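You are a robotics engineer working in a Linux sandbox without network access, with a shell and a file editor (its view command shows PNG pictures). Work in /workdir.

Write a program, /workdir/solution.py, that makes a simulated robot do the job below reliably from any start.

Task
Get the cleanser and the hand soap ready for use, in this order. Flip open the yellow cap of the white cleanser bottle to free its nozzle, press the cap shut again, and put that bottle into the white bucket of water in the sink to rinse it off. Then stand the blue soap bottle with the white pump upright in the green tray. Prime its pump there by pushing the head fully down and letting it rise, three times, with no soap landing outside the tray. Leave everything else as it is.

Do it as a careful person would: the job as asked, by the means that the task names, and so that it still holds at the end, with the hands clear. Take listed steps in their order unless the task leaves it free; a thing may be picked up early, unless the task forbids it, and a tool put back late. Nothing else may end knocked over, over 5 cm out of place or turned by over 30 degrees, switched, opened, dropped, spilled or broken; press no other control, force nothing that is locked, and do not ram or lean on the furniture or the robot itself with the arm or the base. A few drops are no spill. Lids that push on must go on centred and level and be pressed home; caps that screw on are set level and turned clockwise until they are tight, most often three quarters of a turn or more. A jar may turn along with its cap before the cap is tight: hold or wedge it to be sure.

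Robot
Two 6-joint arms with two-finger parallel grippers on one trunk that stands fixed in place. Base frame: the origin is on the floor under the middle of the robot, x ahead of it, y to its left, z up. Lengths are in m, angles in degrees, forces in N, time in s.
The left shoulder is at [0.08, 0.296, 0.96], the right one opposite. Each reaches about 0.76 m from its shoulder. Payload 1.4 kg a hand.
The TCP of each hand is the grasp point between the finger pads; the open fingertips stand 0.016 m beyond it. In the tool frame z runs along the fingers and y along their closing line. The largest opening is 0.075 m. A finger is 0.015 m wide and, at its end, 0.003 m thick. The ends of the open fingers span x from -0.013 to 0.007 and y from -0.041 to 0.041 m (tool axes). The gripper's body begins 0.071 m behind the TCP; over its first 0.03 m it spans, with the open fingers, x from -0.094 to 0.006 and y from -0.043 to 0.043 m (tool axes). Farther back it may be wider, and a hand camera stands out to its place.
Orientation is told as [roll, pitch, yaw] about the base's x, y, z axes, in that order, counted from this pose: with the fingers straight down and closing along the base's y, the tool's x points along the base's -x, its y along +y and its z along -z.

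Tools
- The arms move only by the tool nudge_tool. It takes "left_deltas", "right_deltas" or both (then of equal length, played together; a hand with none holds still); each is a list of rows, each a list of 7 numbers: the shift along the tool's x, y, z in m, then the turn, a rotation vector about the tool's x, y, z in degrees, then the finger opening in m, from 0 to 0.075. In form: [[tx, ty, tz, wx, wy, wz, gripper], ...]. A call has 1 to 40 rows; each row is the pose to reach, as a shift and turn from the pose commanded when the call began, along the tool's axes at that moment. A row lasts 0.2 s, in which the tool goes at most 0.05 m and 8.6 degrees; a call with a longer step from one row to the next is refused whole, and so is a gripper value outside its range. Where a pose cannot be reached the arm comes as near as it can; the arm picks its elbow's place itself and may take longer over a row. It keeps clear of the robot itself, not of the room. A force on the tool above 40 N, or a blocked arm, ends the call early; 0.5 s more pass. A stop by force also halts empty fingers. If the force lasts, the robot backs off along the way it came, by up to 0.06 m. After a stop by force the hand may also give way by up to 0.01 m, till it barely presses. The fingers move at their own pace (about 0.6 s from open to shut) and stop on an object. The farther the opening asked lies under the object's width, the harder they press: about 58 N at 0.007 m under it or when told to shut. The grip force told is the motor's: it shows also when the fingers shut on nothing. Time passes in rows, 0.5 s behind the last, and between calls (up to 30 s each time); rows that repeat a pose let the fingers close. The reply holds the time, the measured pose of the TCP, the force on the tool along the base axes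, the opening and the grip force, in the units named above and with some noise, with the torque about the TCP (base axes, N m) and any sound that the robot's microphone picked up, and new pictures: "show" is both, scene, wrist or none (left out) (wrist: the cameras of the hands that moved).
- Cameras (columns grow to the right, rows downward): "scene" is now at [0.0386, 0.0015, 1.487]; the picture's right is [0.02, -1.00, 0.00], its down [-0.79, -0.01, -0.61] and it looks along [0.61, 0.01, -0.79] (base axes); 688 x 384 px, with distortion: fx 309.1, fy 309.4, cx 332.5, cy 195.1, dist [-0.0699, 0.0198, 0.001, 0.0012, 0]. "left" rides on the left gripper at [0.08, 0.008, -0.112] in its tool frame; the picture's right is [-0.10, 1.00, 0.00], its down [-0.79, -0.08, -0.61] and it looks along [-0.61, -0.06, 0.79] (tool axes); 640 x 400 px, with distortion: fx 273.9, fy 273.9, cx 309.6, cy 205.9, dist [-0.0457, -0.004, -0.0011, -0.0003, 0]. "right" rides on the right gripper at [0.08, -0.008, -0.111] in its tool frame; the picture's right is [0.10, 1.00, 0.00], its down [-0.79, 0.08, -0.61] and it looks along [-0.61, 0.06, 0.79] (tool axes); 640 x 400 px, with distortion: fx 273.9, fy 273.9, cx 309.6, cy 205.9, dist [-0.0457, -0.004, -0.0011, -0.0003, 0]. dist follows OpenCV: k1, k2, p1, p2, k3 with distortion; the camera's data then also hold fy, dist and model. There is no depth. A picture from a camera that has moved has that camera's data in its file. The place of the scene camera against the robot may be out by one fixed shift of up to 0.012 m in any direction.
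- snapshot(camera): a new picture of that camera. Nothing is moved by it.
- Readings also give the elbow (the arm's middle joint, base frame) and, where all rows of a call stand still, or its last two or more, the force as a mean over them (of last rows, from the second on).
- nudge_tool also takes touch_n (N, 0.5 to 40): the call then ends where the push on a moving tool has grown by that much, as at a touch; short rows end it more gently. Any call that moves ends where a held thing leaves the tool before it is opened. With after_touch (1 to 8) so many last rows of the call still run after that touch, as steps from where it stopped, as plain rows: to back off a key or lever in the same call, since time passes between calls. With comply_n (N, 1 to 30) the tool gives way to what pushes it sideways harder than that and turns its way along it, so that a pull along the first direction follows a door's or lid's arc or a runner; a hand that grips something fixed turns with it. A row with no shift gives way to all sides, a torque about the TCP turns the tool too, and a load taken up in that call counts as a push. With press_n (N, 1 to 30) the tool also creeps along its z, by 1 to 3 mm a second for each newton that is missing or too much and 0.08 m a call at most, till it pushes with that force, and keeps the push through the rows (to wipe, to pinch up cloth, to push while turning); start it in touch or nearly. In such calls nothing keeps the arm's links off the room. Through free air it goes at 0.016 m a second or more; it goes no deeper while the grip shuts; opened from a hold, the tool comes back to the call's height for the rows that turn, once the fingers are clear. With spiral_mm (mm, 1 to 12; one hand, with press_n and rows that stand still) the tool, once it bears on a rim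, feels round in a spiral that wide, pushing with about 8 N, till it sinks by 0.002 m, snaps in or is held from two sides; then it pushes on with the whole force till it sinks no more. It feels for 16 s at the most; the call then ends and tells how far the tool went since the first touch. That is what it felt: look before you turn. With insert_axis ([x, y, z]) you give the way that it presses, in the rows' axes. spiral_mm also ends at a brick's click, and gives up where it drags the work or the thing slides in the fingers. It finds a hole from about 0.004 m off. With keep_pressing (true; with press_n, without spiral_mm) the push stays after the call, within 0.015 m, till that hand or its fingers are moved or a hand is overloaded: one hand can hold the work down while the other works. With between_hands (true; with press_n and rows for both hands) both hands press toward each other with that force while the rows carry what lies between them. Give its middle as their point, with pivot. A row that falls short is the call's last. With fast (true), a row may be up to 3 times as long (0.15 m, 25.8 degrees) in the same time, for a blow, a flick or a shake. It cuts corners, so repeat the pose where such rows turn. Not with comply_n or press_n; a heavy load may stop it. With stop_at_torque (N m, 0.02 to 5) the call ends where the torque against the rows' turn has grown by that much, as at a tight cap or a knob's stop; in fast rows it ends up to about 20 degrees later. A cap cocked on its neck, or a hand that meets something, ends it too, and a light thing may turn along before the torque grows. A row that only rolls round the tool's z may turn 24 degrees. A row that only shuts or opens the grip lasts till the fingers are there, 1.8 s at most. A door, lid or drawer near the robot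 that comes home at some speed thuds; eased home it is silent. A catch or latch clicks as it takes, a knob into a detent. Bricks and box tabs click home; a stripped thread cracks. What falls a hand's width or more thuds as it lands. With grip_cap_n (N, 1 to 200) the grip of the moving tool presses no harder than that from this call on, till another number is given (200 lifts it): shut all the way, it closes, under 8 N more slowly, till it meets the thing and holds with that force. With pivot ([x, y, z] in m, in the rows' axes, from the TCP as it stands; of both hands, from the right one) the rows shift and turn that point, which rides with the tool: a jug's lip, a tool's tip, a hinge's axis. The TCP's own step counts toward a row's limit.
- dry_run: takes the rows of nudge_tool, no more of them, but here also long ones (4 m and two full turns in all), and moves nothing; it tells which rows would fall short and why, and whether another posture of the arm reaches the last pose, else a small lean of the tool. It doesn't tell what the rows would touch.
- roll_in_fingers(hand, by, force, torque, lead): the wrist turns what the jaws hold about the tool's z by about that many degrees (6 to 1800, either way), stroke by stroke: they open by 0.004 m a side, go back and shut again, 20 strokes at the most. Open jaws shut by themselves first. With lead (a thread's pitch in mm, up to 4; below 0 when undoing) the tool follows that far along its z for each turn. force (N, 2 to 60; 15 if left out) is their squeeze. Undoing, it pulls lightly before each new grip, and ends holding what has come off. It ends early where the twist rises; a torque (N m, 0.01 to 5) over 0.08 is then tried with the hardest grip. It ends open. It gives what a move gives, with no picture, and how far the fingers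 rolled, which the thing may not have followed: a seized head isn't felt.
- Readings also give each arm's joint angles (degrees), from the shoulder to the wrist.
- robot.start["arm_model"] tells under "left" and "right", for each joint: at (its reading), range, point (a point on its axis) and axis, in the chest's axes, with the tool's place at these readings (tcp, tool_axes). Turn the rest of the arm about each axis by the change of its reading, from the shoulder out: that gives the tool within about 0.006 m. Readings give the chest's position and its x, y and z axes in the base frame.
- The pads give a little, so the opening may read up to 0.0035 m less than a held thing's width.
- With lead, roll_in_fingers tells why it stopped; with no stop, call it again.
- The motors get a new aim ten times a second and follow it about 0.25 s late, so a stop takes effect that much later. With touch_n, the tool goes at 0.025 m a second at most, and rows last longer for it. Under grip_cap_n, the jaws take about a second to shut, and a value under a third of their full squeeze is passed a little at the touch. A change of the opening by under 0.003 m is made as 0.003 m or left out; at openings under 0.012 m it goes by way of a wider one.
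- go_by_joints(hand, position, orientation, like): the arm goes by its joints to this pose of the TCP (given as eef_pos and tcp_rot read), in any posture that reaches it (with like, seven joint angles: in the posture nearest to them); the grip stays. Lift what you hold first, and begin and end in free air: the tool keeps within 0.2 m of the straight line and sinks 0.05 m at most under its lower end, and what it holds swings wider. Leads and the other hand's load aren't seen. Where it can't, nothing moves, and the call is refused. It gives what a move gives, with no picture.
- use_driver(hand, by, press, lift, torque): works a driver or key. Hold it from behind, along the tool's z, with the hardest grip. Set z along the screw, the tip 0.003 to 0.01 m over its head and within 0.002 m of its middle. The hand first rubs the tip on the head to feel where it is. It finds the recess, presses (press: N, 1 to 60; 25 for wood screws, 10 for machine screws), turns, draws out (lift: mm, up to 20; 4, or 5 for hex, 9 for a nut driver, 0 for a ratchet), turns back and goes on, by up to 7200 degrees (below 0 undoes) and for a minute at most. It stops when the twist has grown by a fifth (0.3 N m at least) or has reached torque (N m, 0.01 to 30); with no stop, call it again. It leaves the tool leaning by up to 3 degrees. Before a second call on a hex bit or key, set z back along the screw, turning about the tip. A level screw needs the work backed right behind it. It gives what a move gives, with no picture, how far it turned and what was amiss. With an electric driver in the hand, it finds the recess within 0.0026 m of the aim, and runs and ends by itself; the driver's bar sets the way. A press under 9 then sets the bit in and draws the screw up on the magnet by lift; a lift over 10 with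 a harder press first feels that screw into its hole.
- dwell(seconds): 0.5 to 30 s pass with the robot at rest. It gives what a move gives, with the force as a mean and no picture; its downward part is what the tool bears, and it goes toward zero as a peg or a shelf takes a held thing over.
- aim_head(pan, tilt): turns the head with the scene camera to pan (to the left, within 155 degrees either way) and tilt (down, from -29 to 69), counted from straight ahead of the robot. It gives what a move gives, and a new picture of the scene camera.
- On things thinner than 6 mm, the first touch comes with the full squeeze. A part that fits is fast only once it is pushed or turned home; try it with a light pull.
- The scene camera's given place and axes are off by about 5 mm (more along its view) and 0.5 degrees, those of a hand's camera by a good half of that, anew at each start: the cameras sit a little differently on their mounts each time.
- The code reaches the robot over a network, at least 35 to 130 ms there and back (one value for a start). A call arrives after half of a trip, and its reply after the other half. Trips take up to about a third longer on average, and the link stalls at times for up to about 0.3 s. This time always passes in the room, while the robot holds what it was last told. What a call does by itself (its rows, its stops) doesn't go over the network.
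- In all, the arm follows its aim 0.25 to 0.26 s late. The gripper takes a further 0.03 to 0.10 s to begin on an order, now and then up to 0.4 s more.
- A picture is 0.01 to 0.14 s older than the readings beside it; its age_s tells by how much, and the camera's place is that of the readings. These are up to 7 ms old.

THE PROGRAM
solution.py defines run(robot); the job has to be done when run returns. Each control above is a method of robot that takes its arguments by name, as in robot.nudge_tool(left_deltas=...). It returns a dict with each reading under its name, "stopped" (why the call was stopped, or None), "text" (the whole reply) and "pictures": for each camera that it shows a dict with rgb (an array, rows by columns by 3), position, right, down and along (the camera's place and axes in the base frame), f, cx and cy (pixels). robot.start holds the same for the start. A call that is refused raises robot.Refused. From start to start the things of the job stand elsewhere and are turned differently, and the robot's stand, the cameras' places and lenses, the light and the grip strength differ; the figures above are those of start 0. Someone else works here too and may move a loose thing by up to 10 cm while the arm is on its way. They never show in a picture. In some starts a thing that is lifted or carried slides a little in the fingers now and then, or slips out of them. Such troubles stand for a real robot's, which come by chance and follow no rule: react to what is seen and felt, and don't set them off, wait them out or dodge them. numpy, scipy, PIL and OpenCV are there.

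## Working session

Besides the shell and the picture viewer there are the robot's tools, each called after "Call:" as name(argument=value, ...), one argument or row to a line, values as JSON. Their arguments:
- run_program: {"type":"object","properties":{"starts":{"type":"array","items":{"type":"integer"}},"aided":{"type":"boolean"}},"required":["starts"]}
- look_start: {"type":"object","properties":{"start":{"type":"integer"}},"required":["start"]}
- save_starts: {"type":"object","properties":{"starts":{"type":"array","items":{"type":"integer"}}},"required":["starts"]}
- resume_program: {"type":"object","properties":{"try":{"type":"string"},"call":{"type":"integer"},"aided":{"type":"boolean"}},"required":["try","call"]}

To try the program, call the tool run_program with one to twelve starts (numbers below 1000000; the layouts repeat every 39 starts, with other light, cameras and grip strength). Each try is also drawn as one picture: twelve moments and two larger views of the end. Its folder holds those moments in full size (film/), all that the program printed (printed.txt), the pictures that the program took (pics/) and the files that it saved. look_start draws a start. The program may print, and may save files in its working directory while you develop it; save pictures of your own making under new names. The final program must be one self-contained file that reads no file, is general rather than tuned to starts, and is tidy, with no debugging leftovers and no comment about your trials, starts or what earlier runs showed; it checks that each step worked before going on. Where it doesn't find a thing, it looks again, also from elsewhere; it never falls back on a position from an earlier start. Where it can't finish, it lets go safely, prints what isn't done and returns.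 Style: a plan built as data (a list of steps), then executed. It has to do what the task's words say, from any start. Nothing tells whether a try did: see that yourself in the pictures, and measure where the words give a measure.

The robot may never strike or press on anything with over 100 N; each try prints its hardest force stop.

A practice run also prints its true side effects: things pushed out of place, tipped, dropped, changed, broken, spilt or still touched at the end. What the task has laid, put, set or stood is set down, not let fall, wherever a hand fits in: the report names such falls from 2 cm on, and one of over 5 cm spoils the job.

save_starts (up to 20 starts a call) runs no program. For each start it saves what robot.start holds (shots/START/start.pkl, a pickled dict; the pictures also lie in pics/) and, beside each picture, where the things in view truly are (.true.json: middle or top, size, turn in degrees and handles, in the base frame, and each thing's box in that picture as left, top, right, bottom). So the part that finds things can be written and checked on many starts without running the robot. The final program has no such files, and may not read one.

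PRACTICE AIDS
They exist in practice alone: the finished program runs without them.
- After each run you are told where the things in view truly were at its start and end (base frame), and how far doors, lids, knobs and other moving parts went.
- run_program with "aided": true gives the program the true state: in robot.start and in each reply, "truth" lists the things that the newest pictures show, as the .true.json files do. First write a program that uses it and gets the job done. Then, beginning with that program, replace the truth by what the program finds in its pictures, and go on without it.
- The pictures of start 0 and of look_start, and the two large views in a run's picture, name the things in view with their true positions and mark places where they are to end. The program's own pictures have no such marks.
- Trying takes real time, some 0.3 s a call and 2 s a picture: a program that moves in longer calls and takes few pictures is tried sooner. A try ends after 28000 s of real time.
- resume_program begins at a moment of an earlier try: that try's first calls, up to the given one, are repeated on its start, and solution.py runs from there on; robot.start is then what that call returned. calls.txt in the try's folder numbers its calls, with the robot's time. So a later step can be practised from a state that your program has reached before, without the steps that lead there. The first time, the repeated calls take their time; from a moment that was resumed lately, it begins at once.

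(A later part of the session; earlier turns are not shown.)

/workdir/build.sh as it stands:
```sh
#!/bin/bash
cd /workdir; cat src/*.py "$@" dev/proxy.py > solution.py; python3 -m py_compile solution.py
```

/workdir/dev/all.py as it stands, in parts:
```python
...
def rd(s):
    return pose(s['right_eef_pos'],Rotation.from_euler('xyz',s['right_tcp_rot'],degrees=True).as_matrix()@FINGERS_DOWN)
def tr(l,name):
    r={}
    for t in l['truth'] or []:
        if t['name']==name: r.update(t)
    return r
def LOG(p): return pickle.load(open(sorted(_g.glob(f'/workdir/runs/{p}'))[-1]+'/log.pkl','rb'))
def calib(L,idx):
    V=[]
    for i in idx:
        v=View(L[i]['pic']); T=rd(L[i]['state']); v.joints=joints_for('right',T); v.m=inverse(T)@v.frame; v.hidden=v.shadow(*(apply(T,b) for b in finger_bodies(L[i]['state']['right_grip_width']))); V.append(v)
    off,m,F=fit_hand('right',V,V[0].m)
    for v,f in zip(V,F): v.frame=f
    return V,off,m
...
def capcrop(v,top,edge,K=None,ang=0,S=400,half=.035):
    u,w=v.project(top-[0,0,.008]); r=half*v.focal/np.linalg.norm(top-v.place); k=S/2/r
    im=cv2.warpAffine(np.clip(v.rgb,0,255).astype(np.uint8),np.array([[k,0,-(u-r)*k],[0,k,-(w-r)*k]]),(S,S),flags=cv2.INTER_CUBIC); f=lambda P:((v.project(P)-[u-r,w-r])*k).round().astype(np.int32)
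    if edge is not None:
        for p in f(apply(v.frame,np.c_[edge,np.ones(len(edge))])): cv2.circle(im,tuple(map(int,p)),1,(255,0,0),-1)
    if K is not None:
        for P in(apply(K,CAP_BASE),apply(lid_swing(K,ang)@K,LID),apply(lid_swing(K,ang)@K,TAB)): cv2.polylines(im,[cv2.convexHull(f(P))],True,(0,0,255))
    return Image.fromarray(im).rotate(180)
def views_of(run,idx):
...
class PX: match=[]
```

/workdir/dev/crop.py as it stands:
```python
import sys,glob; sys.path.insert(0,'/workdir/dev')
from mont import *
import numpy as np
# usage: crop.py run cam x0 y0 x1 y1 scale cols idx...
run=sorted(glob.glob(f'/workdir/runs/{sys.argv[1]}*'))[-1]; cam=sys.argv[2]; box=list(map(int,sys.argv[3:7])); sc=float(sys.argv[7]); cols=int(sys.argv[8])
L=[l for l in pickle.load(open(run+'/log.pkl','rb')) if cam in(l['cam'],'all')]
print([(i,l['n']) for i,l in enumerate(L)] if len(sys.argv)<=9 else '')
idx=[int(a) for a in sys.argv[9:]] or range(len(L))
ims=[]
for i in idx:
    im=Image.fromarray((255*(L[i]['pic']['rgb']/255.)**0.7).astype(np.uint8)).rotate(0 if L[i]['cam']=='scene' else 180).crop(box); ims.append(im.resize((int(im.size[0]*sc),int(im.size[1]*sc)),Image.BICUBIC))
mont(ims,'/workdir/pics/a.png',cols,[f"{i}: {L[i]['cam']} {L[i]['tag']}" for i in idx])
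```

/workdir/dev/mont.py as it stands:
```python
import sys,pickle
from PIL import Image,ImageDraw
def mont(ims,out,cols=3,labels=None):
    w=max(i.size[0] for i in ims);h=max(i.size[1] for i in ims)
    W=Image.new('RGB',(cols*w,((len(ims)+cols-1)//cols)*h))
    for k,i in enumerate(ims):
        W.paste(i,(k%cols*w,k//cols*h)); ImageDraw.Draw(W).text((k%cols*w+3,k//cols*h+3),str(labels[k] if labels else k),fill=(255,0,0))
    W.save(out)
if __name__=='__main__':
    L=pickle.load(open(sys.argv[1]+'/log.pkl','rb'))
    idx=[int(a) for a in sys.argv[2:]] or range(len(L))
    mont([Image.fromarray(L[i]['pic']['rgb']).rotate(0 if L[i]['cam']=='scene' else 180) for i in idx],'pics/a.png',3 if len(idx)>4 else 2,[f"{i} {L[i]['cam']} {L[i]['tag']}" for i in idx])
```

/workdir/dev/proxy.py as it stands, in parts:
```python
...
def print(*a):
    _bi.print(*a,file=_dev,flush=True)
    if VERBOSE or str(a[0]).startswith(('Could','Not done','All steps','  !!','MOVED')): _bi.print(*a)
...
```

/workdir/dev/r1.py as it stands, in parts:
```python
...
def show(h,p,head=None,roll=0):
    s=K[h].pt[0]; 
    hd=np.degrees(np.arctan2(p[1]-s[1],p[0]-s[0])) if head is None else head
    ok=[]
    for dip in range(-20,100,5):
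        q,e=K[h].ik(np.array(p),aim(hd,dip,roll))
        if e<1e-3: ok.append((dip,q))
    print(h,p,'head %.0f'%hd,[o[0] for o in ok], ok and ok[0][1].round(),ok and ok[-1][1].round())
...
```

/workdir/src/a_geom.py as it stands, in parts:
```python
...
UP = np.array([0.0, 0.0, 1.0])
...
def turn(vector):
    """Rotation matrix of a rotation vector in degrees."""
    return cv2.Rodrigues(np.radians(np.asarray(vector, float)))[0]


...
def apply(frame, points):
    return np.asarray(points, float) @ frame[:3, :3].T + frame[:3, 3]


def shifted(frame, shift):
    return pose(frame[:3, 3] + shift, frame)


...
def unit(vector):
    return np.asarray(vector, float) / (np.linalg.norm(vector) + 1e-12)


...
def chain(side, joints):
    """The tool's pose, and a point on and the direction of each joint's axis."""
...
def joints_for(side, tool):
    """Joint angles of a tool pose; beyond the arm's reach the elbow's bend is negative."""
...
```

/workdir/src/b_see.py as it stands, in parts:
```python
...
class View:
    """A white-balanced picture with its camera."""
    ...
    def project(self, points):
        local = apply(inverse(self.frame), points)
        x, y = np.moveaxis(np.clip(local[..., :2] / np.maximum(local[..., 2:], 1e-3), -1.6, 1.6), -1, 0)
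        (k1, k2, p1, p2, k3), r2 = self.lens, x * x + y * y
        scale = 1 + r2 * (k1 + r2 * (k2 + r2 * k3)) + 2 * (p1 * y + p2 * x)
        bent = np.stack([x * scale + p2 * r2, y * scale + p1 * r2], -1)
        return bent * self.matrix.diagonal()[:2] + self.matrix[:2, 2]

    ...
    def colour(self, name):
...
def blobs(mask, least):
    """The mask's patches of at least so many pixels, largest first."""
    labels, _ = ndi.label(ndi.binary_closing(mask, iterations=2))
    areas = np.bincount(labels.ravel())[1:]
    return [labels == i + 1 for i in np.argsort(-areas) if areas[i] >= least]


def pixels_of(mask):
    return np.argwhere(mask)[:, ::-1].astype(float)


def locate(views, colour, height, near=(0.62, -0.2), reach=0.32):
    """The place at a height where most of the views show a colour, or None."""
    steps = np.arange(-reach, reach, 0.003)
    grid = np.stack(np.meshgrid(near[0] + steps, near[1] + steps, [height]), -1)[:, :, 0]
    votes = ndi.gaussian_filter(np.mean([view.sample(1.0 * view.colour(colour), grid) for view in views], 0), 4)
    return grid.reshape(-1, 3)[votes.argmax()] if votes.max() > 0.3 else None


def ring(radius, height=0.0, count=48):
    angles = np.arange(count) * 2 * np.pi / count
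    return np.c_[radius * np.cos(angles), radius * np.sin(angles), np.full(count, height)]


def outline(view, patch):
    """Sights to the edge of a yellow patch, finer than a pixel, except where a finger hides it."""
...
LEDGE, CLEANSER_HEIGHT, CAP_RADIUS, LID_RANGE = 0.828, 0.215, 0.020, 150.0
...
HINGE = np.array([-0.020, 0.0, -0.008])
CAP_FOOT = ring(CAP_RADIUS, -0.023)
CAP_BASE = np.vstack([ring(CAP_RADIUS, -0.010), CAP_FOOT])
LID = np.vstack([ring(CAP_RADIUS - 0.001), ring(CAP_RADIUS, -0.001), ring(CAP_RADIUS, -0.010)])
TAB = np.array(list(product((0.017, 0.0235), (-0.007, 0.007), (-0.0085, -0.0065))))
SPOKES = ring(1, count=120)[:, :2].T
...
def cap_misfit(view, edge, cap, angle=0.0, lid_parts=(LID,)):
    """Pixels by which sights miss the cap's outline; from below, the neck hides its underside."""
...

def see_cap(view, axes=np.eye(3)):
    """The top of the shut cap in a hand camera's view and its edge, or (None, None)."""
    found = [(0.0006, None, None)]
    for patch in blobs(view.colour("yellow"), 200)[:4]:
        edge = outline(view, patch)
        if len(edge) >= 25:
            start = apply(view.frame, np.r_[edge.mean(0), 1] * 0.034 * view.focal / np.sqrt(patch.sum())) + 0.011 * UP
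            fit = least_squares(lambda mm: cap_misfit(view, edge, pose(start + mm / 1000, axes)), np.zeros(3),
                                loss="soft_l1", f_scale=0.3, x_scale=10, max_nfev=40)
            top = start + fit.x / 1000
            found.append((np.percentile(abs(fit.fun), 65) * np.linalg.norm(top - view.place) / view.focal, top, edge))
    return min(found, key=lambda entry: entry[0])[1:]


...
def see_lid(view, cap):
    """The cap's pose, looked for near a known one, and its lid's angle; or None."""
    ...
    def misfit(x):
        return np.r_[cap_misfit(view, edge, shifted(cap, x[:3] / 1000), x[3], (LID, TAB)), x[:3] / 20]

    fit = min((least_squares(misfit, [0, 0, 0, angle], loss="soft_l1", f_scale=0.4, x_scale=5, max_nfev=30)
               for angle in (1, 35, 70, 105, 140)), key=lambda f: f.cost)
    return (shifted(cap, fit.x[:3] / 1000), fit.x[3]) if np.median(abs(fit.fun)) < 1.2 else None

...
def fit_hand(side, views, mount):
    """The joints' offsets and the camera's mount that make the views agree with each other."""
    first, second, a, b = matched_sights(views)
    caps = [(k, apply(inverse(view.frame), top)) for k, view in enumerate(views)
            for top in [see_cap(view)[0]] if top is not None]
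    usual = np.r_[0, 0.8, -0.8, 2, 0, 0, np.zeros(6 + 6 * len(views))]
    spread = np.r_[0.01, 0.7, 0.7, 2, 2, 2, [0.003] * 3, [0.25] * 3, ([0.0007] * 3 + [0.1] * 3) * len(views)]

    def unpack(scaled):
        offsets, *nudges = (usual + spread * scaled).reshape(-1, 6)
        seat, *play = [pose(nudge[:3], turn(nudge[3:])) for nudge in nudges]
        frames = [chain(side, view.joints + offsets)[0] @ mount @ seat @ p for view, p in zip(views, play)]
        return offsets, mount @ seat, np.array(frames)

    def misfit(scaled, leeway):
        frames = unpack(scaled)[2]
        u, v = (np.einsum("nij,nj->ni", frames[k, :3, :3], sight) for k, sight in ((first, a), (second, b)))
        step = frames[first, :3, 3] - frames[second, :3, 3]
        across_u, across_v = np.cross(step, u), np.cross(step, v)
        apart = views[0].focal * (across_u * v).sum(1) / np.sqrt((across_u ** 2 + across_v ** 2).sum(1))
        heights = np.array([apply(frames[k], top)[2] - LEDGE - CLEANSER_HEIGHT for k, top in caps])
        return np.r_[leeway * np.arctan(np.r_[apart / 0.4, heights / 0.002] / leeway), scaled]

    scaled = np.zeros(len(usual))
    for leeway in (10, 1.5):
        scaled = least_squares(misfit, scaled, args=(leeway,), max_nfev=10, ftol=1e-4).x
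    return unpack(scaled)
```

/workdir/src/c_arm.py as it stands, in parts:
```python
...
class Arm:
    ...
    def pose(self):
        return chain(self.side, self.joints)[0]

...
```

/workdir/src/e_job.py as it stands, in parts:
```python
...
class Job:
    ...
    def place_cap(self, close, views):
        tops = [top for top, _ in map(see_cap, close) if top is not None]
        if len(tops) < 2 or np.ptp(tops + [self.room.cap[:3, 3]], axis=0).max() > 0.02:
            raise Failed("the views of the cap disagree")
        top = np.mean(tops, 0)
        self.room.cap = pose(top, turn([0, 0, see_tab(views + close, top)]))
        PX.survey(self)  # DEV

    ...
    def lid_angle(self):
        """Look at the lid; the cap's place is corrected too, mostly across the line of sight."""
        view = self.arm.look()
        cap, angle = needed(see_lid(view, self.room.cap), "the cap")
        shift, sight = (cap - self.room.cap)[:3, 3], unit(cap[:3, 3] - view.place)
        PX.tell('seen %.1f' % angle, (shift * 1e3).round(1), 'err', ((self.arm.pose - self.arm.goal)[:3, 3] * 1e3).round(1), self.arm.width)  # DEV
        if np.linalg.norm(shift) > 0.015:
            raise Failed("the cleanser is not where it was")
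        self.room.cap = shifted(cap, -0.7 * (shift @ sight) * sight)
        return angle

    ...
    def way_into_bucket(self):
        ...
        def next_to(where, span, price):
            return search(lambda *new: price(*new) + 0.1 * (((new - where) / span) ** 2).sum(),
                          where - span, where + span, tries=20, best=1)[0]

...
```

Call:
run_program(
  starts=[3,2,38],
  aided=true,
)

```text
start 3: the program ran to its end; ended at 99 s after 63 calls; force stops 0; side effects: none; picture: runs/020_start3/film.png
truly, at the start (base frame, m): cream cleanser flip lid middle [0.542, -0.198, 1.038], turned to -0.0 degrees (shut 0.0, open 150.0); cream cleanser middle [0.542, -0.198, 0.931], turned 174.0 degrees; bucket middle [0.653, 0.079, 0.751], turned -84.0 degrees; hand soap bottle middle [0.643, -0.205, 0.894], turned 136.0 degrees; peg tray top [0.488, -0.373, 0.918], turned -4.0 degrees; hand soap pump middle [0.646, -0.206, 0.976], slid to -0.0 (shut 0.0, open 0.009); peg tray middle [0.488, -0.373, 0.934], turned -4.0 degrees; soil level dial middle [0.581, -0.554, 1.024], turned to 76.0 degrees (shut 0.0, open 114.0); washer lid middle [0.267, -0.811, 0.911], turned to -0.0 degrees (shut 0.0, open 103.0); wash temperature dial middle [0.581, -0.662, 1.024], turned to 76.0 degrees (shut 0.0, open 114.0); outlet test button middle [0.663, 0.493, 1.168], slid to -0.0 (shut 0.0, open 0.002); outlet reset button middle [0.663, 0.493, 1.177], slid to -0.0 (shut 0.0, open 0.002); night light middle [0.664, 0.48, 1.216], turned 0.0 degrees; measuring cup middle [0.727, 0.412, 0.957], turned -63.0 degrees
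truly, at the end (base frame, m): cream cleanser flip lid middle [0.54, -0.214, 1.055], turned to 69.4 degrees (shut 0.0, open 150.0); cream cleanser middle [0.542, -0.198, 0.931], turned 173.0 degrees; bucket middle [0.653, 0.079, 0.751], turned -84.0 degrees; hand soap bottle middle [0.643, -0.205, 0.894], turned 136.0 degrees; peg tray top [0.488, -0.373, 0.918], turned -4.0 degrees; hand soap pump middle [0.646, -0.206, 0.976], slid to -0.0 (shut 0.0, open 0.009); peg tray middle [0.488, -0.373, 0.934], turned -4.0 degrees; soil level dial middle [0.581, -0.554, 1.024], turned to 76.0 degrees (shut 0.0, open 114.0); wash temperature dial middle [0.581, -0.662, 1.024], turned to 76.0 degrees (shut 0.0, open 114.0); washer lid middle [0.267, -0.811, 0.911], turned to -0.0 degrees (shut 0.0, open 103.0)
truly, parts that move: cream cleanser flip lid turns from 0 (shut) to 150 (open) degrees: -0 at the start, -0 to 69.4 on the way, 69.4 at the end; hand soap pump slides from 0 (shut) to 9 (open) mm: -0 at the start, -0 to -0 on the way, -0 at the end; soil level dial turns from 0 (shut) to 114 (open) degrees: 76 at the start, 76 to 76 on the way, 76 at the end; washer lid turns from 0 (shut) to 103 (open) degrees: -0 at the start, -0 to -0 on the way, -0 at the end; wash temperature dial turns from 0 (shut) to 114 (open) degrees: 76 at the start, 76 to 76 on the way, 76 at the end; outlet test button slides from 0 (shut) to 2 (open) mm: -0 at the start, -0 to -0 on the way, -0 at the end; outlet reset button slides from 0 (shut) to 2 (open) mm: -0 at the start, -0 to -0 on the way, -0 at the end; washer cycle dial turns from 0 (shut) to 225 (open) degrees: 0 at the start, 0 to 0 on the way, 0 at the end
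Could not flip the cleanser's cap open: the cap is not seen
Could not flip the cleanser's cap open: the views of the cap disagree
Not done: flip the cleanser's cap open; press the cap shut; put the cleanser into the bucket; find the soap; stand the soap in the tray; make pump stroke 1 of 3; make pump stroke 2 of 3; make pump stroke 3 of 3; take the hands clear

start 2: the program ran to its end; ended at 127 s after 82 calls; force stops 0; side effects: none; picture: runs/020_start2/film.png
truly, at the start (base frame, m): cream cleanser flip lid middle [0.633, -0.205, 1.038], turned to -0.0 degrees (shut 0.0, open 150.0); cream cleanser middle [0.633, -0.205, 0.931], turned -26.0 degrees; bucket middle [0.653, 0.079, 0.751], turned -84.0 degrees; hand soap bottle middle [0.776, -0.218, 0.894], turned -86.0 degrees; hand soap pump middle [0.774, -0.215, 0.976], slid to -0.0 (shut 0.0, open 0.009); peg tray middle [0.546, -0.383, 0.934], turned -179.0 degrees; bucket handle middle [0.667, -0.056, 0.886], turned to -0.0 degrees (shut 0.0, open 164.0); tall plastic cup middle [0.665, -0.132, 0.695], turned -90.0 degrees; soil level dial middle [0.581, -0.554, 1.024], turned to 76.0 degrees (shut 0.0, open 114.0)
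truly, at the end (base frame, m): cream cleanser flip lid middle [0.628, -0.206, 1.038], turned to -0.0 degrees (shut 0.0, open 150.0); cream cleanser middle [0.628, -0.206, 0.931], turned 9.0 degrees; bucket middle [0.653, 0.079, 0.751], turned -84.0 degrees; hand soap bottle middle [0.776, -0.218, 0.894], turned -86.0 degrees; peg tray top [0.546, -0.383, 0.918], turned -179.0 degrees; hand soap pump middle [0.774, -0.215, 0.976], slid to -0.0 (shut 0.0, open 0.009); peg tray middle [0.546, -0.383, 0.934], turned -179.0 degrees; castile soap pump middle [0.846, -0.183, 0.98], slid to -0.0 (shut 0.0, open 0.009); bucket handle middle [0.667, -0.056, 0.886], turned to -0.0 degrees (shut 0.0, open 164.0); castile soap bottle middle [0.851, -0.184, 0.897], turned -90.0 degrees; swivel spout middle [0.814, 0.088, 1.019], turned to 35.5 degrees (shut -35.0, open 60.0); tall plastic cup middle [0.665, -0.132, 0.695], turned -90.0 degrees; cold tap handle middle [0.877, 0.075, 0.969], turned to 0.0 degrees (shut 0.0, open 80.0)
truly, parts that move: cream cleanser flip lid turns from 0 (shut) to 150 (open) degrees: -0 at the start, -0 to 150 on the way, -0 at the end; hand soap pump slides from 0 (shut) to 9 (open) mm: -0 at the start, -0 to -0 on the way, -0 at the end; bucket handle turns from 0 (shut) to 164 (open) degrees: -0 at the start, -0 to -0 on the way, -0 at the end; soil level dial turns from 0 (shut) to 114 (open) degrees: 76 at the start, 76 to 76 on the way, 76 at the end; outlet test button slides from 0 (shut) to 2 (open) mm: -0 at the start, -0 to -0 on the way, -0 at the end; outlet reset button slides from 0 (shut) to 2 (open) mm: -0 at the start, -0 to -0 on the way, -0 at the end; wash temperature dial turns from 0 (shut) to 114 (open) degrees: 76 at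 the start, 76 to 76 on the way, 76 at the end; washer lid turns from 0 (shut) to 103 (open) degrees: -0 at the start, -0 to -0 on the way, -0 at the end
Traceback (most recent call last):
  File "solution.py", line 1482, in run
    try: globals().get('main',_run)(PX)
         ~~~~~~~~~~~~~~~~~~~~~~~~~~^^^^
  File "solution.py", line 1410, in run
    trouble = attempt(job, find_anew if earlier_tries else None, action)
  File "solution.py", line 1400, in attempt
    action(job)
    ~~~~~~^^^^^
  File "solution.py", line 1225, in rinse
    grip, lifted, *descent = self.way_into_bucket()
                             ~~~~~~~~~~~~~~~~~~~~^^
  File "solution.py", line 1197, in way_into_bucket
    tools.append(tool_at(rise, dip, *where))
                 ~~~~~~~^^^^^^^^^^^^^^^^^^^
TypeError: Value after * must be an iterable, not numpy.float64

start 38: the program ran to its end; ended at 150 s after 92 calls; force stops 0; side effects: none; picture: runs/020_start38/film.png
truly, at the start (base frame, m): cream cleanser flip lid middle [0.61, -0.213, 1.038], turned to -0.0 degrees (shut 0.0, open 150.0); cream cleanser middle [0.61, -0.213, 0.931], turned 12.0 degrees; bucket middle [0.653, 0.079, 0.751], turned -84.0 degrees; hand soap bottle middle [0.776, -0.218, 0.894], turned -86.0 degrees; peg tray top [0.6, -0.359, 0.918], turned -2.0 degrees; hand soap pump middle [0.774, -0.215, 0.976], slid to -0.0 (shut 0.0, open 0.009); peg tray middle [0.6, -0.359, 0.934], turned -2.0 degrees; bucket handle middle [0.667, -0.056, 0.886], turned to -0.0 degrees (shut 0.0, open 164.0); tall plastic cup middle [0.665, -0.132, 0.695], turned -90.0 degrees; soil level dial middle [0.581, -0.554, 1.024], turned to 76.0 degrees (shut 0.0, open 114.0)
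truly, at the end (base frame, m): cream cleanser flip lid middle [0.606, -0.196, 1.055], turned to 69.5 degrees (shut 0.0, open 150.0); cream cleanser middle [0.609, -0.212, 0.931], turned 11.0 degrees; bucket middle [0.653, 0.079, 0.751], turned -84.0 degrees; hand soap bottle middle [0.776, -0.218, 0.894], turned -86.0 degrees; peg tray top [0.6, -0.359, 0.918], turned -2.0 degrees; hand soap pump middle [0.774, -0.215, 0.976], slid to -0.0 (shut 0.0, open 0.009); soil level dial middle [0.581, -0.554, 1.024], turned to 76.0 degrees (shut 0.0, open 114.0); wash temperature dial middle [0.581, -0.662, 1.024], turned to 76.0 degrees (shut 0.0, open 114.0); peg tray middle [0.6, -0.359, 0.934], turned -2.0 degrees; washer lid middle [0.267, -0.811, 0.911], turned to -0.0 degrees (shut 0.0, open 103.0)
truly, parts that move: cream cleanser flip lid turns from 0 (shut) to 150 (open) degrees: -0 at the start, -0 to 70 on the way, 69.5 at the end; hand soap pump slides from 0 (shut) to 9 (open) mm: -0 at the start, -0 to -0 on the way, -0 at the end; bucket handle turns from 0 (shut) to 164 (open) degrees: -0 at the start, -0 to -0 on the way, -0 at the end; soil level dial turns from 0 (shut) to 114 (open) degrees: 76 at the start, 76 to 76 on the way, 76 at the end; swivel spout turns from -35 (shut) to 60 (open) degrees: 35.5 at the start, 35.5 to 35.5 on the way, 35.5 at the end; wash temperature dial turns from 0 (shut) to 114 (open) degrees: 76 at the start, 76 to 76 on the way, 76 at the end; washer lid turns from 0 (shut) to 103 (open) degrees: -0 at the start, -0 to -0 on the way, -0 at the end; washer cycle dial turns from 0 (shut) to 225 (open) degrees: 0 at the start, 0 to 0 on the way, 0 at the end
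Could not find the cleanser, the bucket and the tray: the views of the cap disagree
Could not flip the cleanser's cap open: the cap is not seen
Could not flip the cleanser's cap open: the views of the cap disagree
Not done: flip the cleanser's cap open; press the cap shut; put the cleanser into the bucket; find the soap; stand the soap in the tray; make pump stroke 1 of 3; make pump stroke 2 of 3; make pump stroke 3 of 3; take the hands clear
```

```bash
cd /workdir && sed -i 's/where - span, where + span, tries=20, best=1)\[0\]/where - span, where + span, tries=20, best=1)/' src/e_job.py; for s in 3 2 38; do echo == $s; grep -v "^Not done" runs/020_start$s/dev.txt | cut -c1-170; done; python3 dev/crop.py 020_start38 right 0 0 640 400 0.5 4 | cut -c1-600
```

```text
== 3
off [ 0.   1.  -1.4 -0.1  1.2 -3.1] mount [ 1.9  1.  -5.2] D [ 5.2  1.7 -0.8] tab 2 bucket ([-3.0, -1.0], -1.3) tray ([-2.0, -2.0], -0.0) front 0.435
  T 26 lid -0.0 [0.542, -0.198, 0.931] 174.0 0 seen 3.2 [6.1 1.4 0.3] err [ 0.1  0.8 -0. ] 0.0749
  T 28 lid -0.0 [0.542, -0.198, 0.931] 174.0 0 seen 2.7 [ 5.4 -1.2  1.1] err [-0.6  0.1 -0.5] 0.0749
Could not flip the cleanser's cap open: the cap is not seen
Could not flip the cleanser's cap open: the views of the cap disagree
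cpu 9
== 2
off [ 0.   0.5 -0.6  1.5  0.8  4.3] mount [-2.1  1.9 -5.6] D [-4.6  4.5 -0.7] tab -4 bucket ([1.0, -0.0], 0.9) tray ([-5.0, -5.0], -0.5) front 0.429
  T 26 lid -0.0 [0.633, -0.205, 0.931] -26.0 0 seen 2.8 [5.  1.4 0.1] err [ 1.7  0.7 -1.6] 0.075
  T 33 lid 0.0 [0.629, -0.205, 0.931] 9.0 1 down at [ 0.627 -0.202  1.023] err [-1.3 -1.2 -0.9] F -0.5 lag 0.008 w 0.0430 [0.653, 0.079, 0.751]
off [ 0.   0.5 -0.6  1.5  0.8  4.3] mount [-2.1  1.9 -5.6] D [-5.   3.8 -0.7] tab -1 bucket ([1.0, 1.0], 0.9) tray ([-5.0, -5.0], -0.5) front 0.429
  T 44 lid -0.0 [0.629, -0.206, 0.931] 9.0 0 seen 2.9 [4.9 2.8 0.4] err [-1.6  0.8 -5.4] 0.075
  T 46 lid -0.0 [0.629, -0.206, 0.931] 9.0 0 seen 2.8 [4.6 1.  0.3] err [-1.1 -0.8 -3.1] 0.075
  T 56 lid 66.9 [0.628, -0.206, 0.931] 9.0 0 seen 70.2 [-0.9  5.3  2.8] err [ 1.2  2.5 -5.9] 0.0559
  T 57 lid 66.9 [0.628, -0.207, 0.931] 9.0 0 seen 69.6 [ 0.8 -1.3 -0.3] err [ 1.2  2.5 -5.9] 0.0559
  T 59 lid 66.9 [0.628, -0.206, 0.931] 9.0 0 seen 66.7 [ 1.1 -6.3 -1. ] err [-1.3 -0.  -7.4] 0.0559
  T 64 lid 150.0 [0.628, -0.206, 0.931] 9.0 0 seen 147.6 [-2.6  3.8 -0. ] err [-1.6  0.3 -1.6] 0.015
  T 65 lid 150.0 [0.628, -0.206, 0.931] 9.0 0 seen 147.3 [-2.  -0.1 -0.1] err [-1.6  0.3 -1.6] 0.015
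  T 69 lid 23.9 [0.628, -0.206, 0.931] 9.0 0 seen 25.6 [ 0.8 -2.  -0.5] err [-3.1  0.3 -5.5] 0.0
  ~~ 75 click
  T 78 lid -0.0 [0.628, -0.206, 0.931] 9.0 0 seen 2.5 [ 2.  -1.7  0. ] err [1.5 0.5 1.5] 0.0
  T 81 lid -0.0 [0.628, -0.206, 0.931] 9.0 0 seen -1.3 [ 2.   1.2 -0.6] err [-0.9  0.2  0.1] 0.075
bucket check 0.006 0.8
bucket plan dip 27 [ 0.683  0.082 43.541 -4.326] clear 0.012
cpu 13
== 38
Could not find the cleanser, the bucket and the tray: the views of the cap disagree
off [ 0.   1.1 -1.7  2.6  0.7  2.1] mount [-0.7  4.6  0.8] D [-7.1  5.4 -1.8] tab -2 bucket ([-3.0, -3.0], 1.2) tray ([1.0, -7.0], 0.0) front 0.435
  T 54 lid -0.0 [0.61, -0.213, 0.931] 12.0 0 seen 3.0 [10.8  1.4  1.4] err [ 0.4 -1.2 -0.4] 0.075
  T 56 lid -0.0 [0.61, -0.213, 0.931] 12.0 0 seen 2.4 [7.1 4.1 0.5] err [-0.2 -0.3  0.8] 0.075
Could not flip the cleanser's cap open: the cap is not seen
Could not flip the cleanser's cap open: the views of the cap disagree
cpu 21
[(0, 6), (1, 8), (2, 10), (3, 12), (4, 14), (5, 16), (6, 18), (7, 20), (8, 22), (9, 24), (10, 34), (11, 36), (12, 38), (13, 40), (14, 42), (15, 44), (16, 46), (17, 48), (18, 50), (19, 52), (20, 54), (21, 56), (22, 63), (23, 70), (24, 72), (25, 74), (26, 76), (27, 78), (28, 80), (29, 82), (30, 84), (31, 86), (32, 88)]
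```

```bash
cd /workdir && python3 dev/crop.py 020_start38 right 0 0 640 400 0.7 3 7 8 9 20 21 22
```

```text
(no output)
```

View /workdir/pics/a.png

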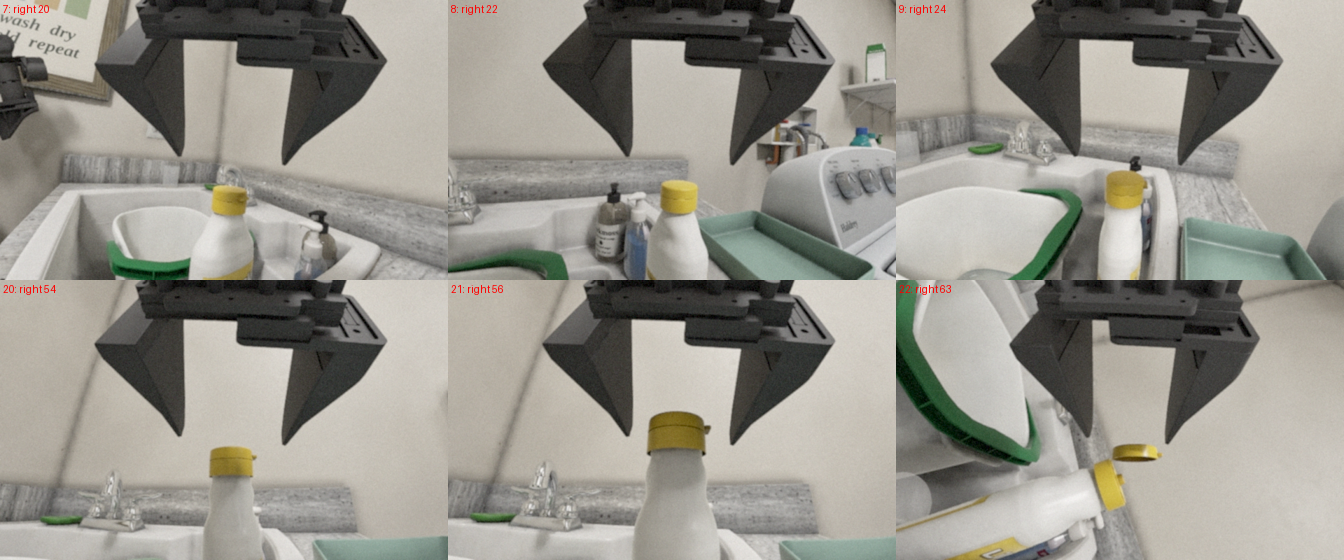

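```bash
cd /workdir && cat > dev/t1.py <<'E'
import sys; sys.path.insert(0,'/workdir/dev')
from all import *
ims=[]
for run,i,c,yaw in (('020_start38',22,[.609,-.212,1.043],11),('020_start3',12,[.542,-.198,1.043],173)):
    L=LOG(run); R=[k for k,l in enumerate(L) if l['cam']=='right']
    (v,),D=views_of(run,[R[i]])
    cap=pose(np.array(c)+D+[.005,.004,0],turn([0,0,yaw-90]))
    patches = blobs(v.colour("yellow"), 60)
    spot, size = v.project(apply(cap, HINGE)), 0.042 * v.focal / np.linalg.norm(cap[:3, 3] - v.place)
    print([(int(p.sum()),round(np.linalg.norm(pixels_of(p).mean(0) - spot)/size,2)) for p in patches])
    edge=np.vstack([outline(v,p) for p in patches if np.linalg.norm(pixels_of(p).mean(0) - spot) < size])
    mis=lambda x: np.r_[cap_misfit(v, edge, shifted(cap, x[:3] / 1000), x[3], (LID, TAB)), x[:3] / 20]
    for a in (1,35,70,105):
        f=least_squares(mis, [0, 0, 0, a], loss="soft_l1", f_scale=0.4, x_scale=5, max_nfev=30); print(f.x,f.cost,np.median(abs(f.fun)),f.nfev)
        if a==70: ims.append(capcrop(v,cap[:3,3],edge,shifted(cap,f.x[:3]/1000),f.x[3],half=.05))
L=LOG('020_start38'); R=[k for k,l in enumerate(L) if l['cam']=='right']
V,D=views_of('020_start38',R[:10])
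for v in V[7:]: print(see_cap(v)[0])
V1,off,m=calib(L,R[:7]); print(off,locate(V1,'yellow',LEDGE+CLEANSER_HEIGHT-.011))
V1,off,m=calib(L,R[:10]); print(off,[see_cap(v)[0] for v in V1[7:]])
mont(ims,'/workdir/pics/a.png',2,['a','b'])
E
python3 dev/t1.py
```

```text
[(2150, np.float64(0.66)), (1281, np.float64(0.46)), (1028, np.float64(3.25)), (77, np.float64(2.97))]
[ 4.092 -1.711 -2.976 71.989] 76.84291691131547 1.0327451444379707 18
[ 4.092 -1.711 -2.976 71.989] 76.84291691126656 1.0327432232132254 14
[ 4.092 -1.711 -2.976 71.989] 76.84291691122922 1.0327437170806968 10
[ 4.092 -1.711 -2.976 71.989] 76.8429169112953 1.0327437247967928 18
[(1712, np.float64(0.45)), (1128, np.float64(0.49)), (327, np.float64(3.54)), (69, np.float64(2.77))]
[ 2.761 -6.573 -0.619 71.866] 75.7544397314132 0.7592629806740898 19
[ 2.761 -6.573 -0.619 71.866] 75.75443973136235 0.7592620010339795 12
[ 2.761 -6.573 -0.619 71.866] 75.75443973136034 0.759266571999202 13
[ 2.761 -6.573 -0.619 71.866] 75.7544397315514 0.7592599597585923 12
[ 0.499 -0.382  1.061]
[ 0.604 -0.207  1.041]
[ 0.603 -0.208  1.04 ]
[ 0.     1.647 -0.586  1.203  0.327  1.949] [ 0.603 -0.214  1.032]
[-0.     1.343 -0.564  1.495  0.467  2.115] [array([ 0.609, -0.21 ,  1.035]), array([ 0.604, -0.212,  1.035]), array([ 0.609, -0.213,  1.034])]
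```

View /workdir/pics/a.png

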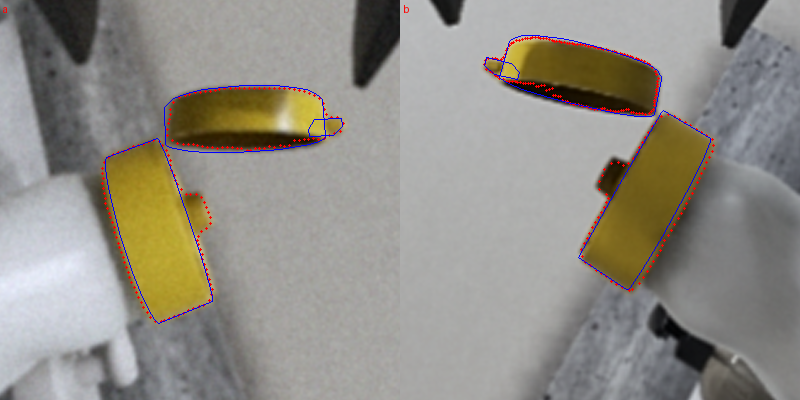

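```bash
cd /workdir && cat > dev/t2.py <<'E'
import sys; sys.path.insert(0,'/workdir/dev')
from all import *
import all as A
items=[]
for run in ('019_start3','020_start3','020_start2','020_start38'):
    L=LOG(run); idx=[k for k,l in enumerate(L) if l['cam']=='right' and 'now' in tr(l,'cream cleanser flip lid') and tr(l,'cream cleanser').get('centre',[0,0,0])[2]>.92]
    V,D=views_of(run,idx)
    for v in V:
        c=tr(v.l,'cream cleanser'); cap=pose(np.array(c['centre'])+[0,0,.112]+D,turn([0,0,c['yaw']-90])); a=tr(v.l,'cream cleanser flip lid')['now']
        if np.linalg.norm(v.place-cap[:3,3])>.215 or abs(unit(v.place-cap[:3,3])@cap[:3,1])<.85: continue
        spot, size = v.project(apply(cap, HINGE)), 0.042 * v.focal / np.linalg.norm(cap[:3, 3] - v.place)
        edge=np.vstack([outline(v,p) for p in blobs(v.colour("yellow"), 60) if np.linalg.norm(pixels_of(p).mean(0) - spot) < size])
        items.append((v,edge[::2],cap,a))
print(len(items))
def setp(p):
    p=p/1000
    A.HINGE=np.array([p[0],0,p[1]]); A.CAP_FOOT=ring(.02,p[2]); A.CAP_BASE=np.vstack([ring(.02,p[3]),A.CAP_FOOT])
    lid=np.vstack([ring(p[4]-.001),ring(p[4],-.001),ring(p[4],p[5])]); tab=np.array(list(product((0.017,p[6]),(-.007,.007),(p[7],p[8]))))
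    return lid,tab
X=[np.zeros(3) for _ in items]
p=np.array([-20,-8,-23,-9,20,-9,25,-8.5,-6.5])
def one(k,x,parts):
    v,e,cap,a=items[k]; return cap_misfit(v,e,shifted(cap,x/1000),a,parts)
from scipy.sparse import lil_matrix
def f(z):
    parts=setp(z[:9]); return np.concatenate([one(k,z[9+3*k:12+3*k],parts) for k in range(len(items))])
S=lil_matrix((sum(len(i[1]) for i in items),9+3*len(items))); S[:,:9]=1; r=0
for k,i in enumerate(items): S[r:r+len(i[1]),9+3*k:12+3*k]=1; r+=len(i[1])
parts=setp(p); z=np.r_[p,np.concatenate([least_squares(lambda x:one(k,x,parts),np.zeros(3),loss='soft_l1',f_scale=.4,x_scale=5).x for k in range(len(items))])]
r=least_squares(f,z,jac_sparsity=S,loss='soft_l1',f_scale=.3,max_nfev=40); print(r.x[:9]); parts=setp(r.x[:9])
print([(round(items[k][3]),round(float(np.median(abs(one(k,r.x[9+3*k:12+3*k],parts)))),2)) for k in range(len(items))])
print(r.x[9:].reshape(-1,3).round(1).tolist())
E
time python3 dev/t2.py
```

```text
Traceback (most recent call last):
  File "/workdir/dev/t2.py", line 12, in <module>
    edge=np.vstack([outline(v,p) for p in blobs(v.colour("yellow"), 60) if np.linalg.norm(pixels_of(p).mean(0) - spot) < size])
ValueError: need at least one array to concatenate

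real	0m2.752s
user	0m2.680s
sys	0m0.185s
```

```bash
cd /workdir && sed -i 's/- spot) < size\])$/- spot) < size]+[np.zeros((0,2))])/; s/^        items.append/        if len(edge)>60: items.append/' dev/t2.py && time python3 dev/t2.py
```

```text
31
[-20.317  -8.19  -24.197  -9.597  19.7    -9.54   23.409  -7.261  -5.272]
[(0, 0.14), (0, 0.16), (70, 0.14), (70, 0.13), (70, 0.21), (148, 0.23), (148, 0.23), (34, 0.21), (0, 0.15), (0, 0.54), (0, 0.14), (0, 0.18), (69, 0.25), (0, 0.23), (0, 0.12), (0, 0.1), (0, 0.14), (67, 0.35), (67, 0.24), (67, 0.31), (150, 0.31), (150, 0.3), (24, 0.28), (0, 0.09), (0, 0.5), (0, 0.14), (0, 0.15), (0, 0.15), (0, 0.18), (70, 0.55), (70, 0.32)]
[[6.1, 2.3, 1.3], [8.3, 0.3, 1.3], [7.9, -2.1, -0.7], [8.0, -2.1, -0.7], [5.6, 2.8, 0.4], [7.8, -2.3, -1.0], [8.0, -2.3, -1.0], [7.2, -0.6, 0.3], [4.5, 1.6, 0.7], [5.7, 1.1, 0.4], [6.2, 1.4, 1.5], [7.5, 0.3, 1.8], [7.8, -2.7, -0.5], [4.2, 2.3, 1.1], [3.0, 1.5, 0.2], [4.6, 2.8, 1.6], [5.8, 3.2, 1.2], [2.3, 8.1, 2.3], [3.6, 7.8, 2.0], [6.0, -0.1, 0.5], [4.5, 4.0, 0.8], [4.2, 4.0, 0.9], [5.6, 2.3, 0.5], [4.8, 0.7, 1.1], [7.0, 1.8, -0.2], [2.8, 0.1, -2.1], [2.7, -0.2, -1.6], [10.6, 1.4, 2.6], [10.9, 4.2, 1.7], [9.2, 2.5, -2.6], [3.5, -0.3, -1.2]]
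real	0m5.254s
user	0m5.296s
sys	0m0.164s
```

```bash
cd /workdir && python3 - <<'E'
p='src/b_see.py'; s=open(p).read()
s=s.replace("CAP_FOOT = ring(CAP_RADIUS, -0.023)","CAP_FOOT = ring(CAP_RADIUS, -0.024)")
s=s.replace("np.vstack([ring(CAP_RADIUS, -0.010), CAP_FOOT])","np.vstack([ring(CAP_RADIUS, -0.0095), CAP_FOOT])").replace("ring(CAP_RADIUS, -0.001), ring(CAP_RADIUS, -0.010)","ring(CAP_RADIUS, -0.001), ring(CAP_RADIUS, -0.0095)")
s=s.replace("(-0.0085, -0.0065))))","(-0.0075, -0.0055))))")
s=s.replace('''def see_cap(view, axes=np.eye(3)):
    """The top of the shut cap in a hand camera's view and its edge, or (None, None)."""
    found = [(0.0006, None, None)]
    for patch in blobs(view.colour("yellow"), 200)[:4]:
        edge = outline(view, patch)
        if len(edge) >= 25:
''','''def see_cap(view):
    """The top of the shut cap in a hand camera's view, or None."""
    found = [(0.0006, None)]
    for patch in blobs(view.colour("yellow"), 200)[:4]:
        edge = outline(view, patch)
        if len(edge) >= 25 and patch[3:-3, 3:-3].sum() == patch.sum():
''').replace("pose(start + mm / 1000, axes))","pose(start + mm / 1000))")
s=s.replace('''            found.append((np.percentile(abs(fit.fun), 65) * np.linalg.norm(top - view.place) / view.focal, top, edge))
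    return min(found, key=lambda entry: entry[0])[1:]''','''            if abs(top[2] - LEDGE - CLEANSER_HEIGHT) < 0.05:
                found.append((np.percentile(abs(fit.fun), 65) * np.linalg.norm(top - view.place) / view.focal, top))
    return min(found, key=lambda entry: entry[0])[1]''')
s=s.replace("for top in [see_cap(view)[0]] if","for top in [see_cap(view)] if")
s=s.replace('''        return np.r_[cap_misfit(view, edge, shifted(cap, x[:3] / 1000), x[3], (LID, TAB)), x[:3] / 20]

    fit = min((least_squares(misfit, [0, 0, 0, angle], loss="soft_l1", f_scale=0.4, x_scale=5, max_nfev=30)
               for angle in (1, 35, 70, 105, 140)), key=lambda f: f.cost)
    return (shifted(cap, fit.x[:3] / 1000), fit.x[3]) if np.median(abs(fit.fun)) < 1.2 else None''','''        moved = shifted(cap, x[:3] / 1000) @ pose(axes=turn(x[4] * UP))
        return np.r_[cap_misfit(view, edge, moved, x[3], (LID, TAB)), x[:3] / 20, x[4] / 3]

    fit = min((least_squares(misfit, [0, 0, 0, angle, 0], loss="soft_l1", f_scale=0.4, x_scale=5, max_nfev=30)
               for angle in (1, 50, 100, 140)), key=lambda f: f.cost)
    PX.match.append(round(np.median(abs(fit.fun)), 2))  # DEV
    return (shifted(cap, fit.x[:3] / 1000), fit.x[3]) if np.median(abs(fit.fun)) < 2 else None''')
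open(p,'w').write(s)
p='src/e_job.py'; s=open(p).read()
s=s.replace('''        tops = [top for top, _ in map(see_cap, close) if top is not None]
        if len(tops) < 2 or np.ptp(tops + [self.room.cap[:3, 3]], axis=0).max() > 0.02:''','''        tops = [top for top in map(see_cap, close) if top is not None]
        if len(tops) < 2 or np.ptp(tops, axis=0).max() > 0.015:''')
s=s.replace("self.arm.width)  # DEV\n        if np.linalg.norm(shift)","self.arm.width, PX.m())  # DEV\n        if np.linalg.norm(shift)")
open(p,'w').write(s)
E
cat > dev/t1.py <<'E'
import sys; sys.path.insert(0,'/workdir/dev')
from all import *
for run in ('020_start3','020_start2','020_start38'):
    L=LOG(run); R=[k for k,l in enumerate(L) if l['cam']=='right']
    V1,off,m=calib(L,R[:10]); c=np.array(tr(L[R[9]],'cream cleanser flip lid')['centre'])+[0,0,.005]
    print(off,(m-V1[0].m)[:3,3]*1e3,[None if t is None else ((t-c)*1e3).round().tolist() for t in map(see_cap,V1)])
    k=20 if run.endswith('38') else 10
    for i in R[k:k+2]:
        v=View(L[i]['pic']); T=chain('right',joints_for('right',rd(L[i]['state']))+off)[0]; v.frame=T@m
        r=see_lid(v,pose(c,turn([0,0,tr(L[i],'cream cleanser')['yaw']-90]))); print('   ',(r[0][:3,3]-c)*1e3,r[1])
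E
python3 dev/t1.py
```

```text
[-0.     0.989 -1.749  0.185  1.223 -2.999] [ 2.193  0.316 -5.422] [[8.0, 5.0, -0.0], [8.0, 1.0, 0.0], [10.0, 4.0, -1.0], [6.0, 1.0, 1.0], [7.0, -1.0, -0.0], None, None, [7.0, 5.0, -0.0], [7.0, 0.0, 0.0], [8.0, 2.0, -1.0]]
    [13.161  3.777  2.912] 1.107708599501025
    [13.772  2.089  2.449] 0.44216761165324175
[-0.     0.32  -0.564  1.554  0.848  4.352] [-2.668  2.074 -5.745] [[2.0, 8.0, -0.0], [0.0, 5.0, -1.0], [7.0, 8.0, -3.0], [1.0, 4.0, -0.0], [-4.0, 5.0, -1.0], None, None, [-2.0, 7.0, 0.0], [-4.0, 5.0, -1.0], [-2.0, 5.0, -1.0]]
    [-0.272  6.298  1.627] 0.6748497723123597
    [-7.522  2.836  0.009] -0.23492387478266188
[-0.     1.172 -1.616  2.616  0.469  2.118] [-4.769 -0.975 -1.164] [[-0.0, 4.0, -1.0], [5.0, 1.0, -2.0], [2.0, 2.0, -2.0], [2.0, -1.0, -2.0], [-4.0, -5.0, -3.0], None, None, [-2.0, 5.0, -1.0], [-5.0, -1.0, -1.0], [-1.0, 1.0, -3.0]]
    [4.654 0.987 1.846] 0.8300315212284627
    [3.71  3.835 1.085] 0.11465416480474429
```

```bash
cd /workdir && ./build.sh; cat > dev/show.sh <<'E'
#!/bin/bash
# usage: show.sh RUN pattern [starts...]
r=$1; pat=$2; shift 2
for d in $( [ $# -gt 0 ] && for s in "$@"; do echo /workdir/runs/${r}_start$s; done || ls -d /workdir/runs/${r}_* ); do echo "== $(basename $d)"; grep -E "$pat" $d/dev.txt | grep -v "^Not done" | tr -s ' ' | cut -c1-175; done
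E
chmod +x dev/show.sh
```

```text
(no output)
```

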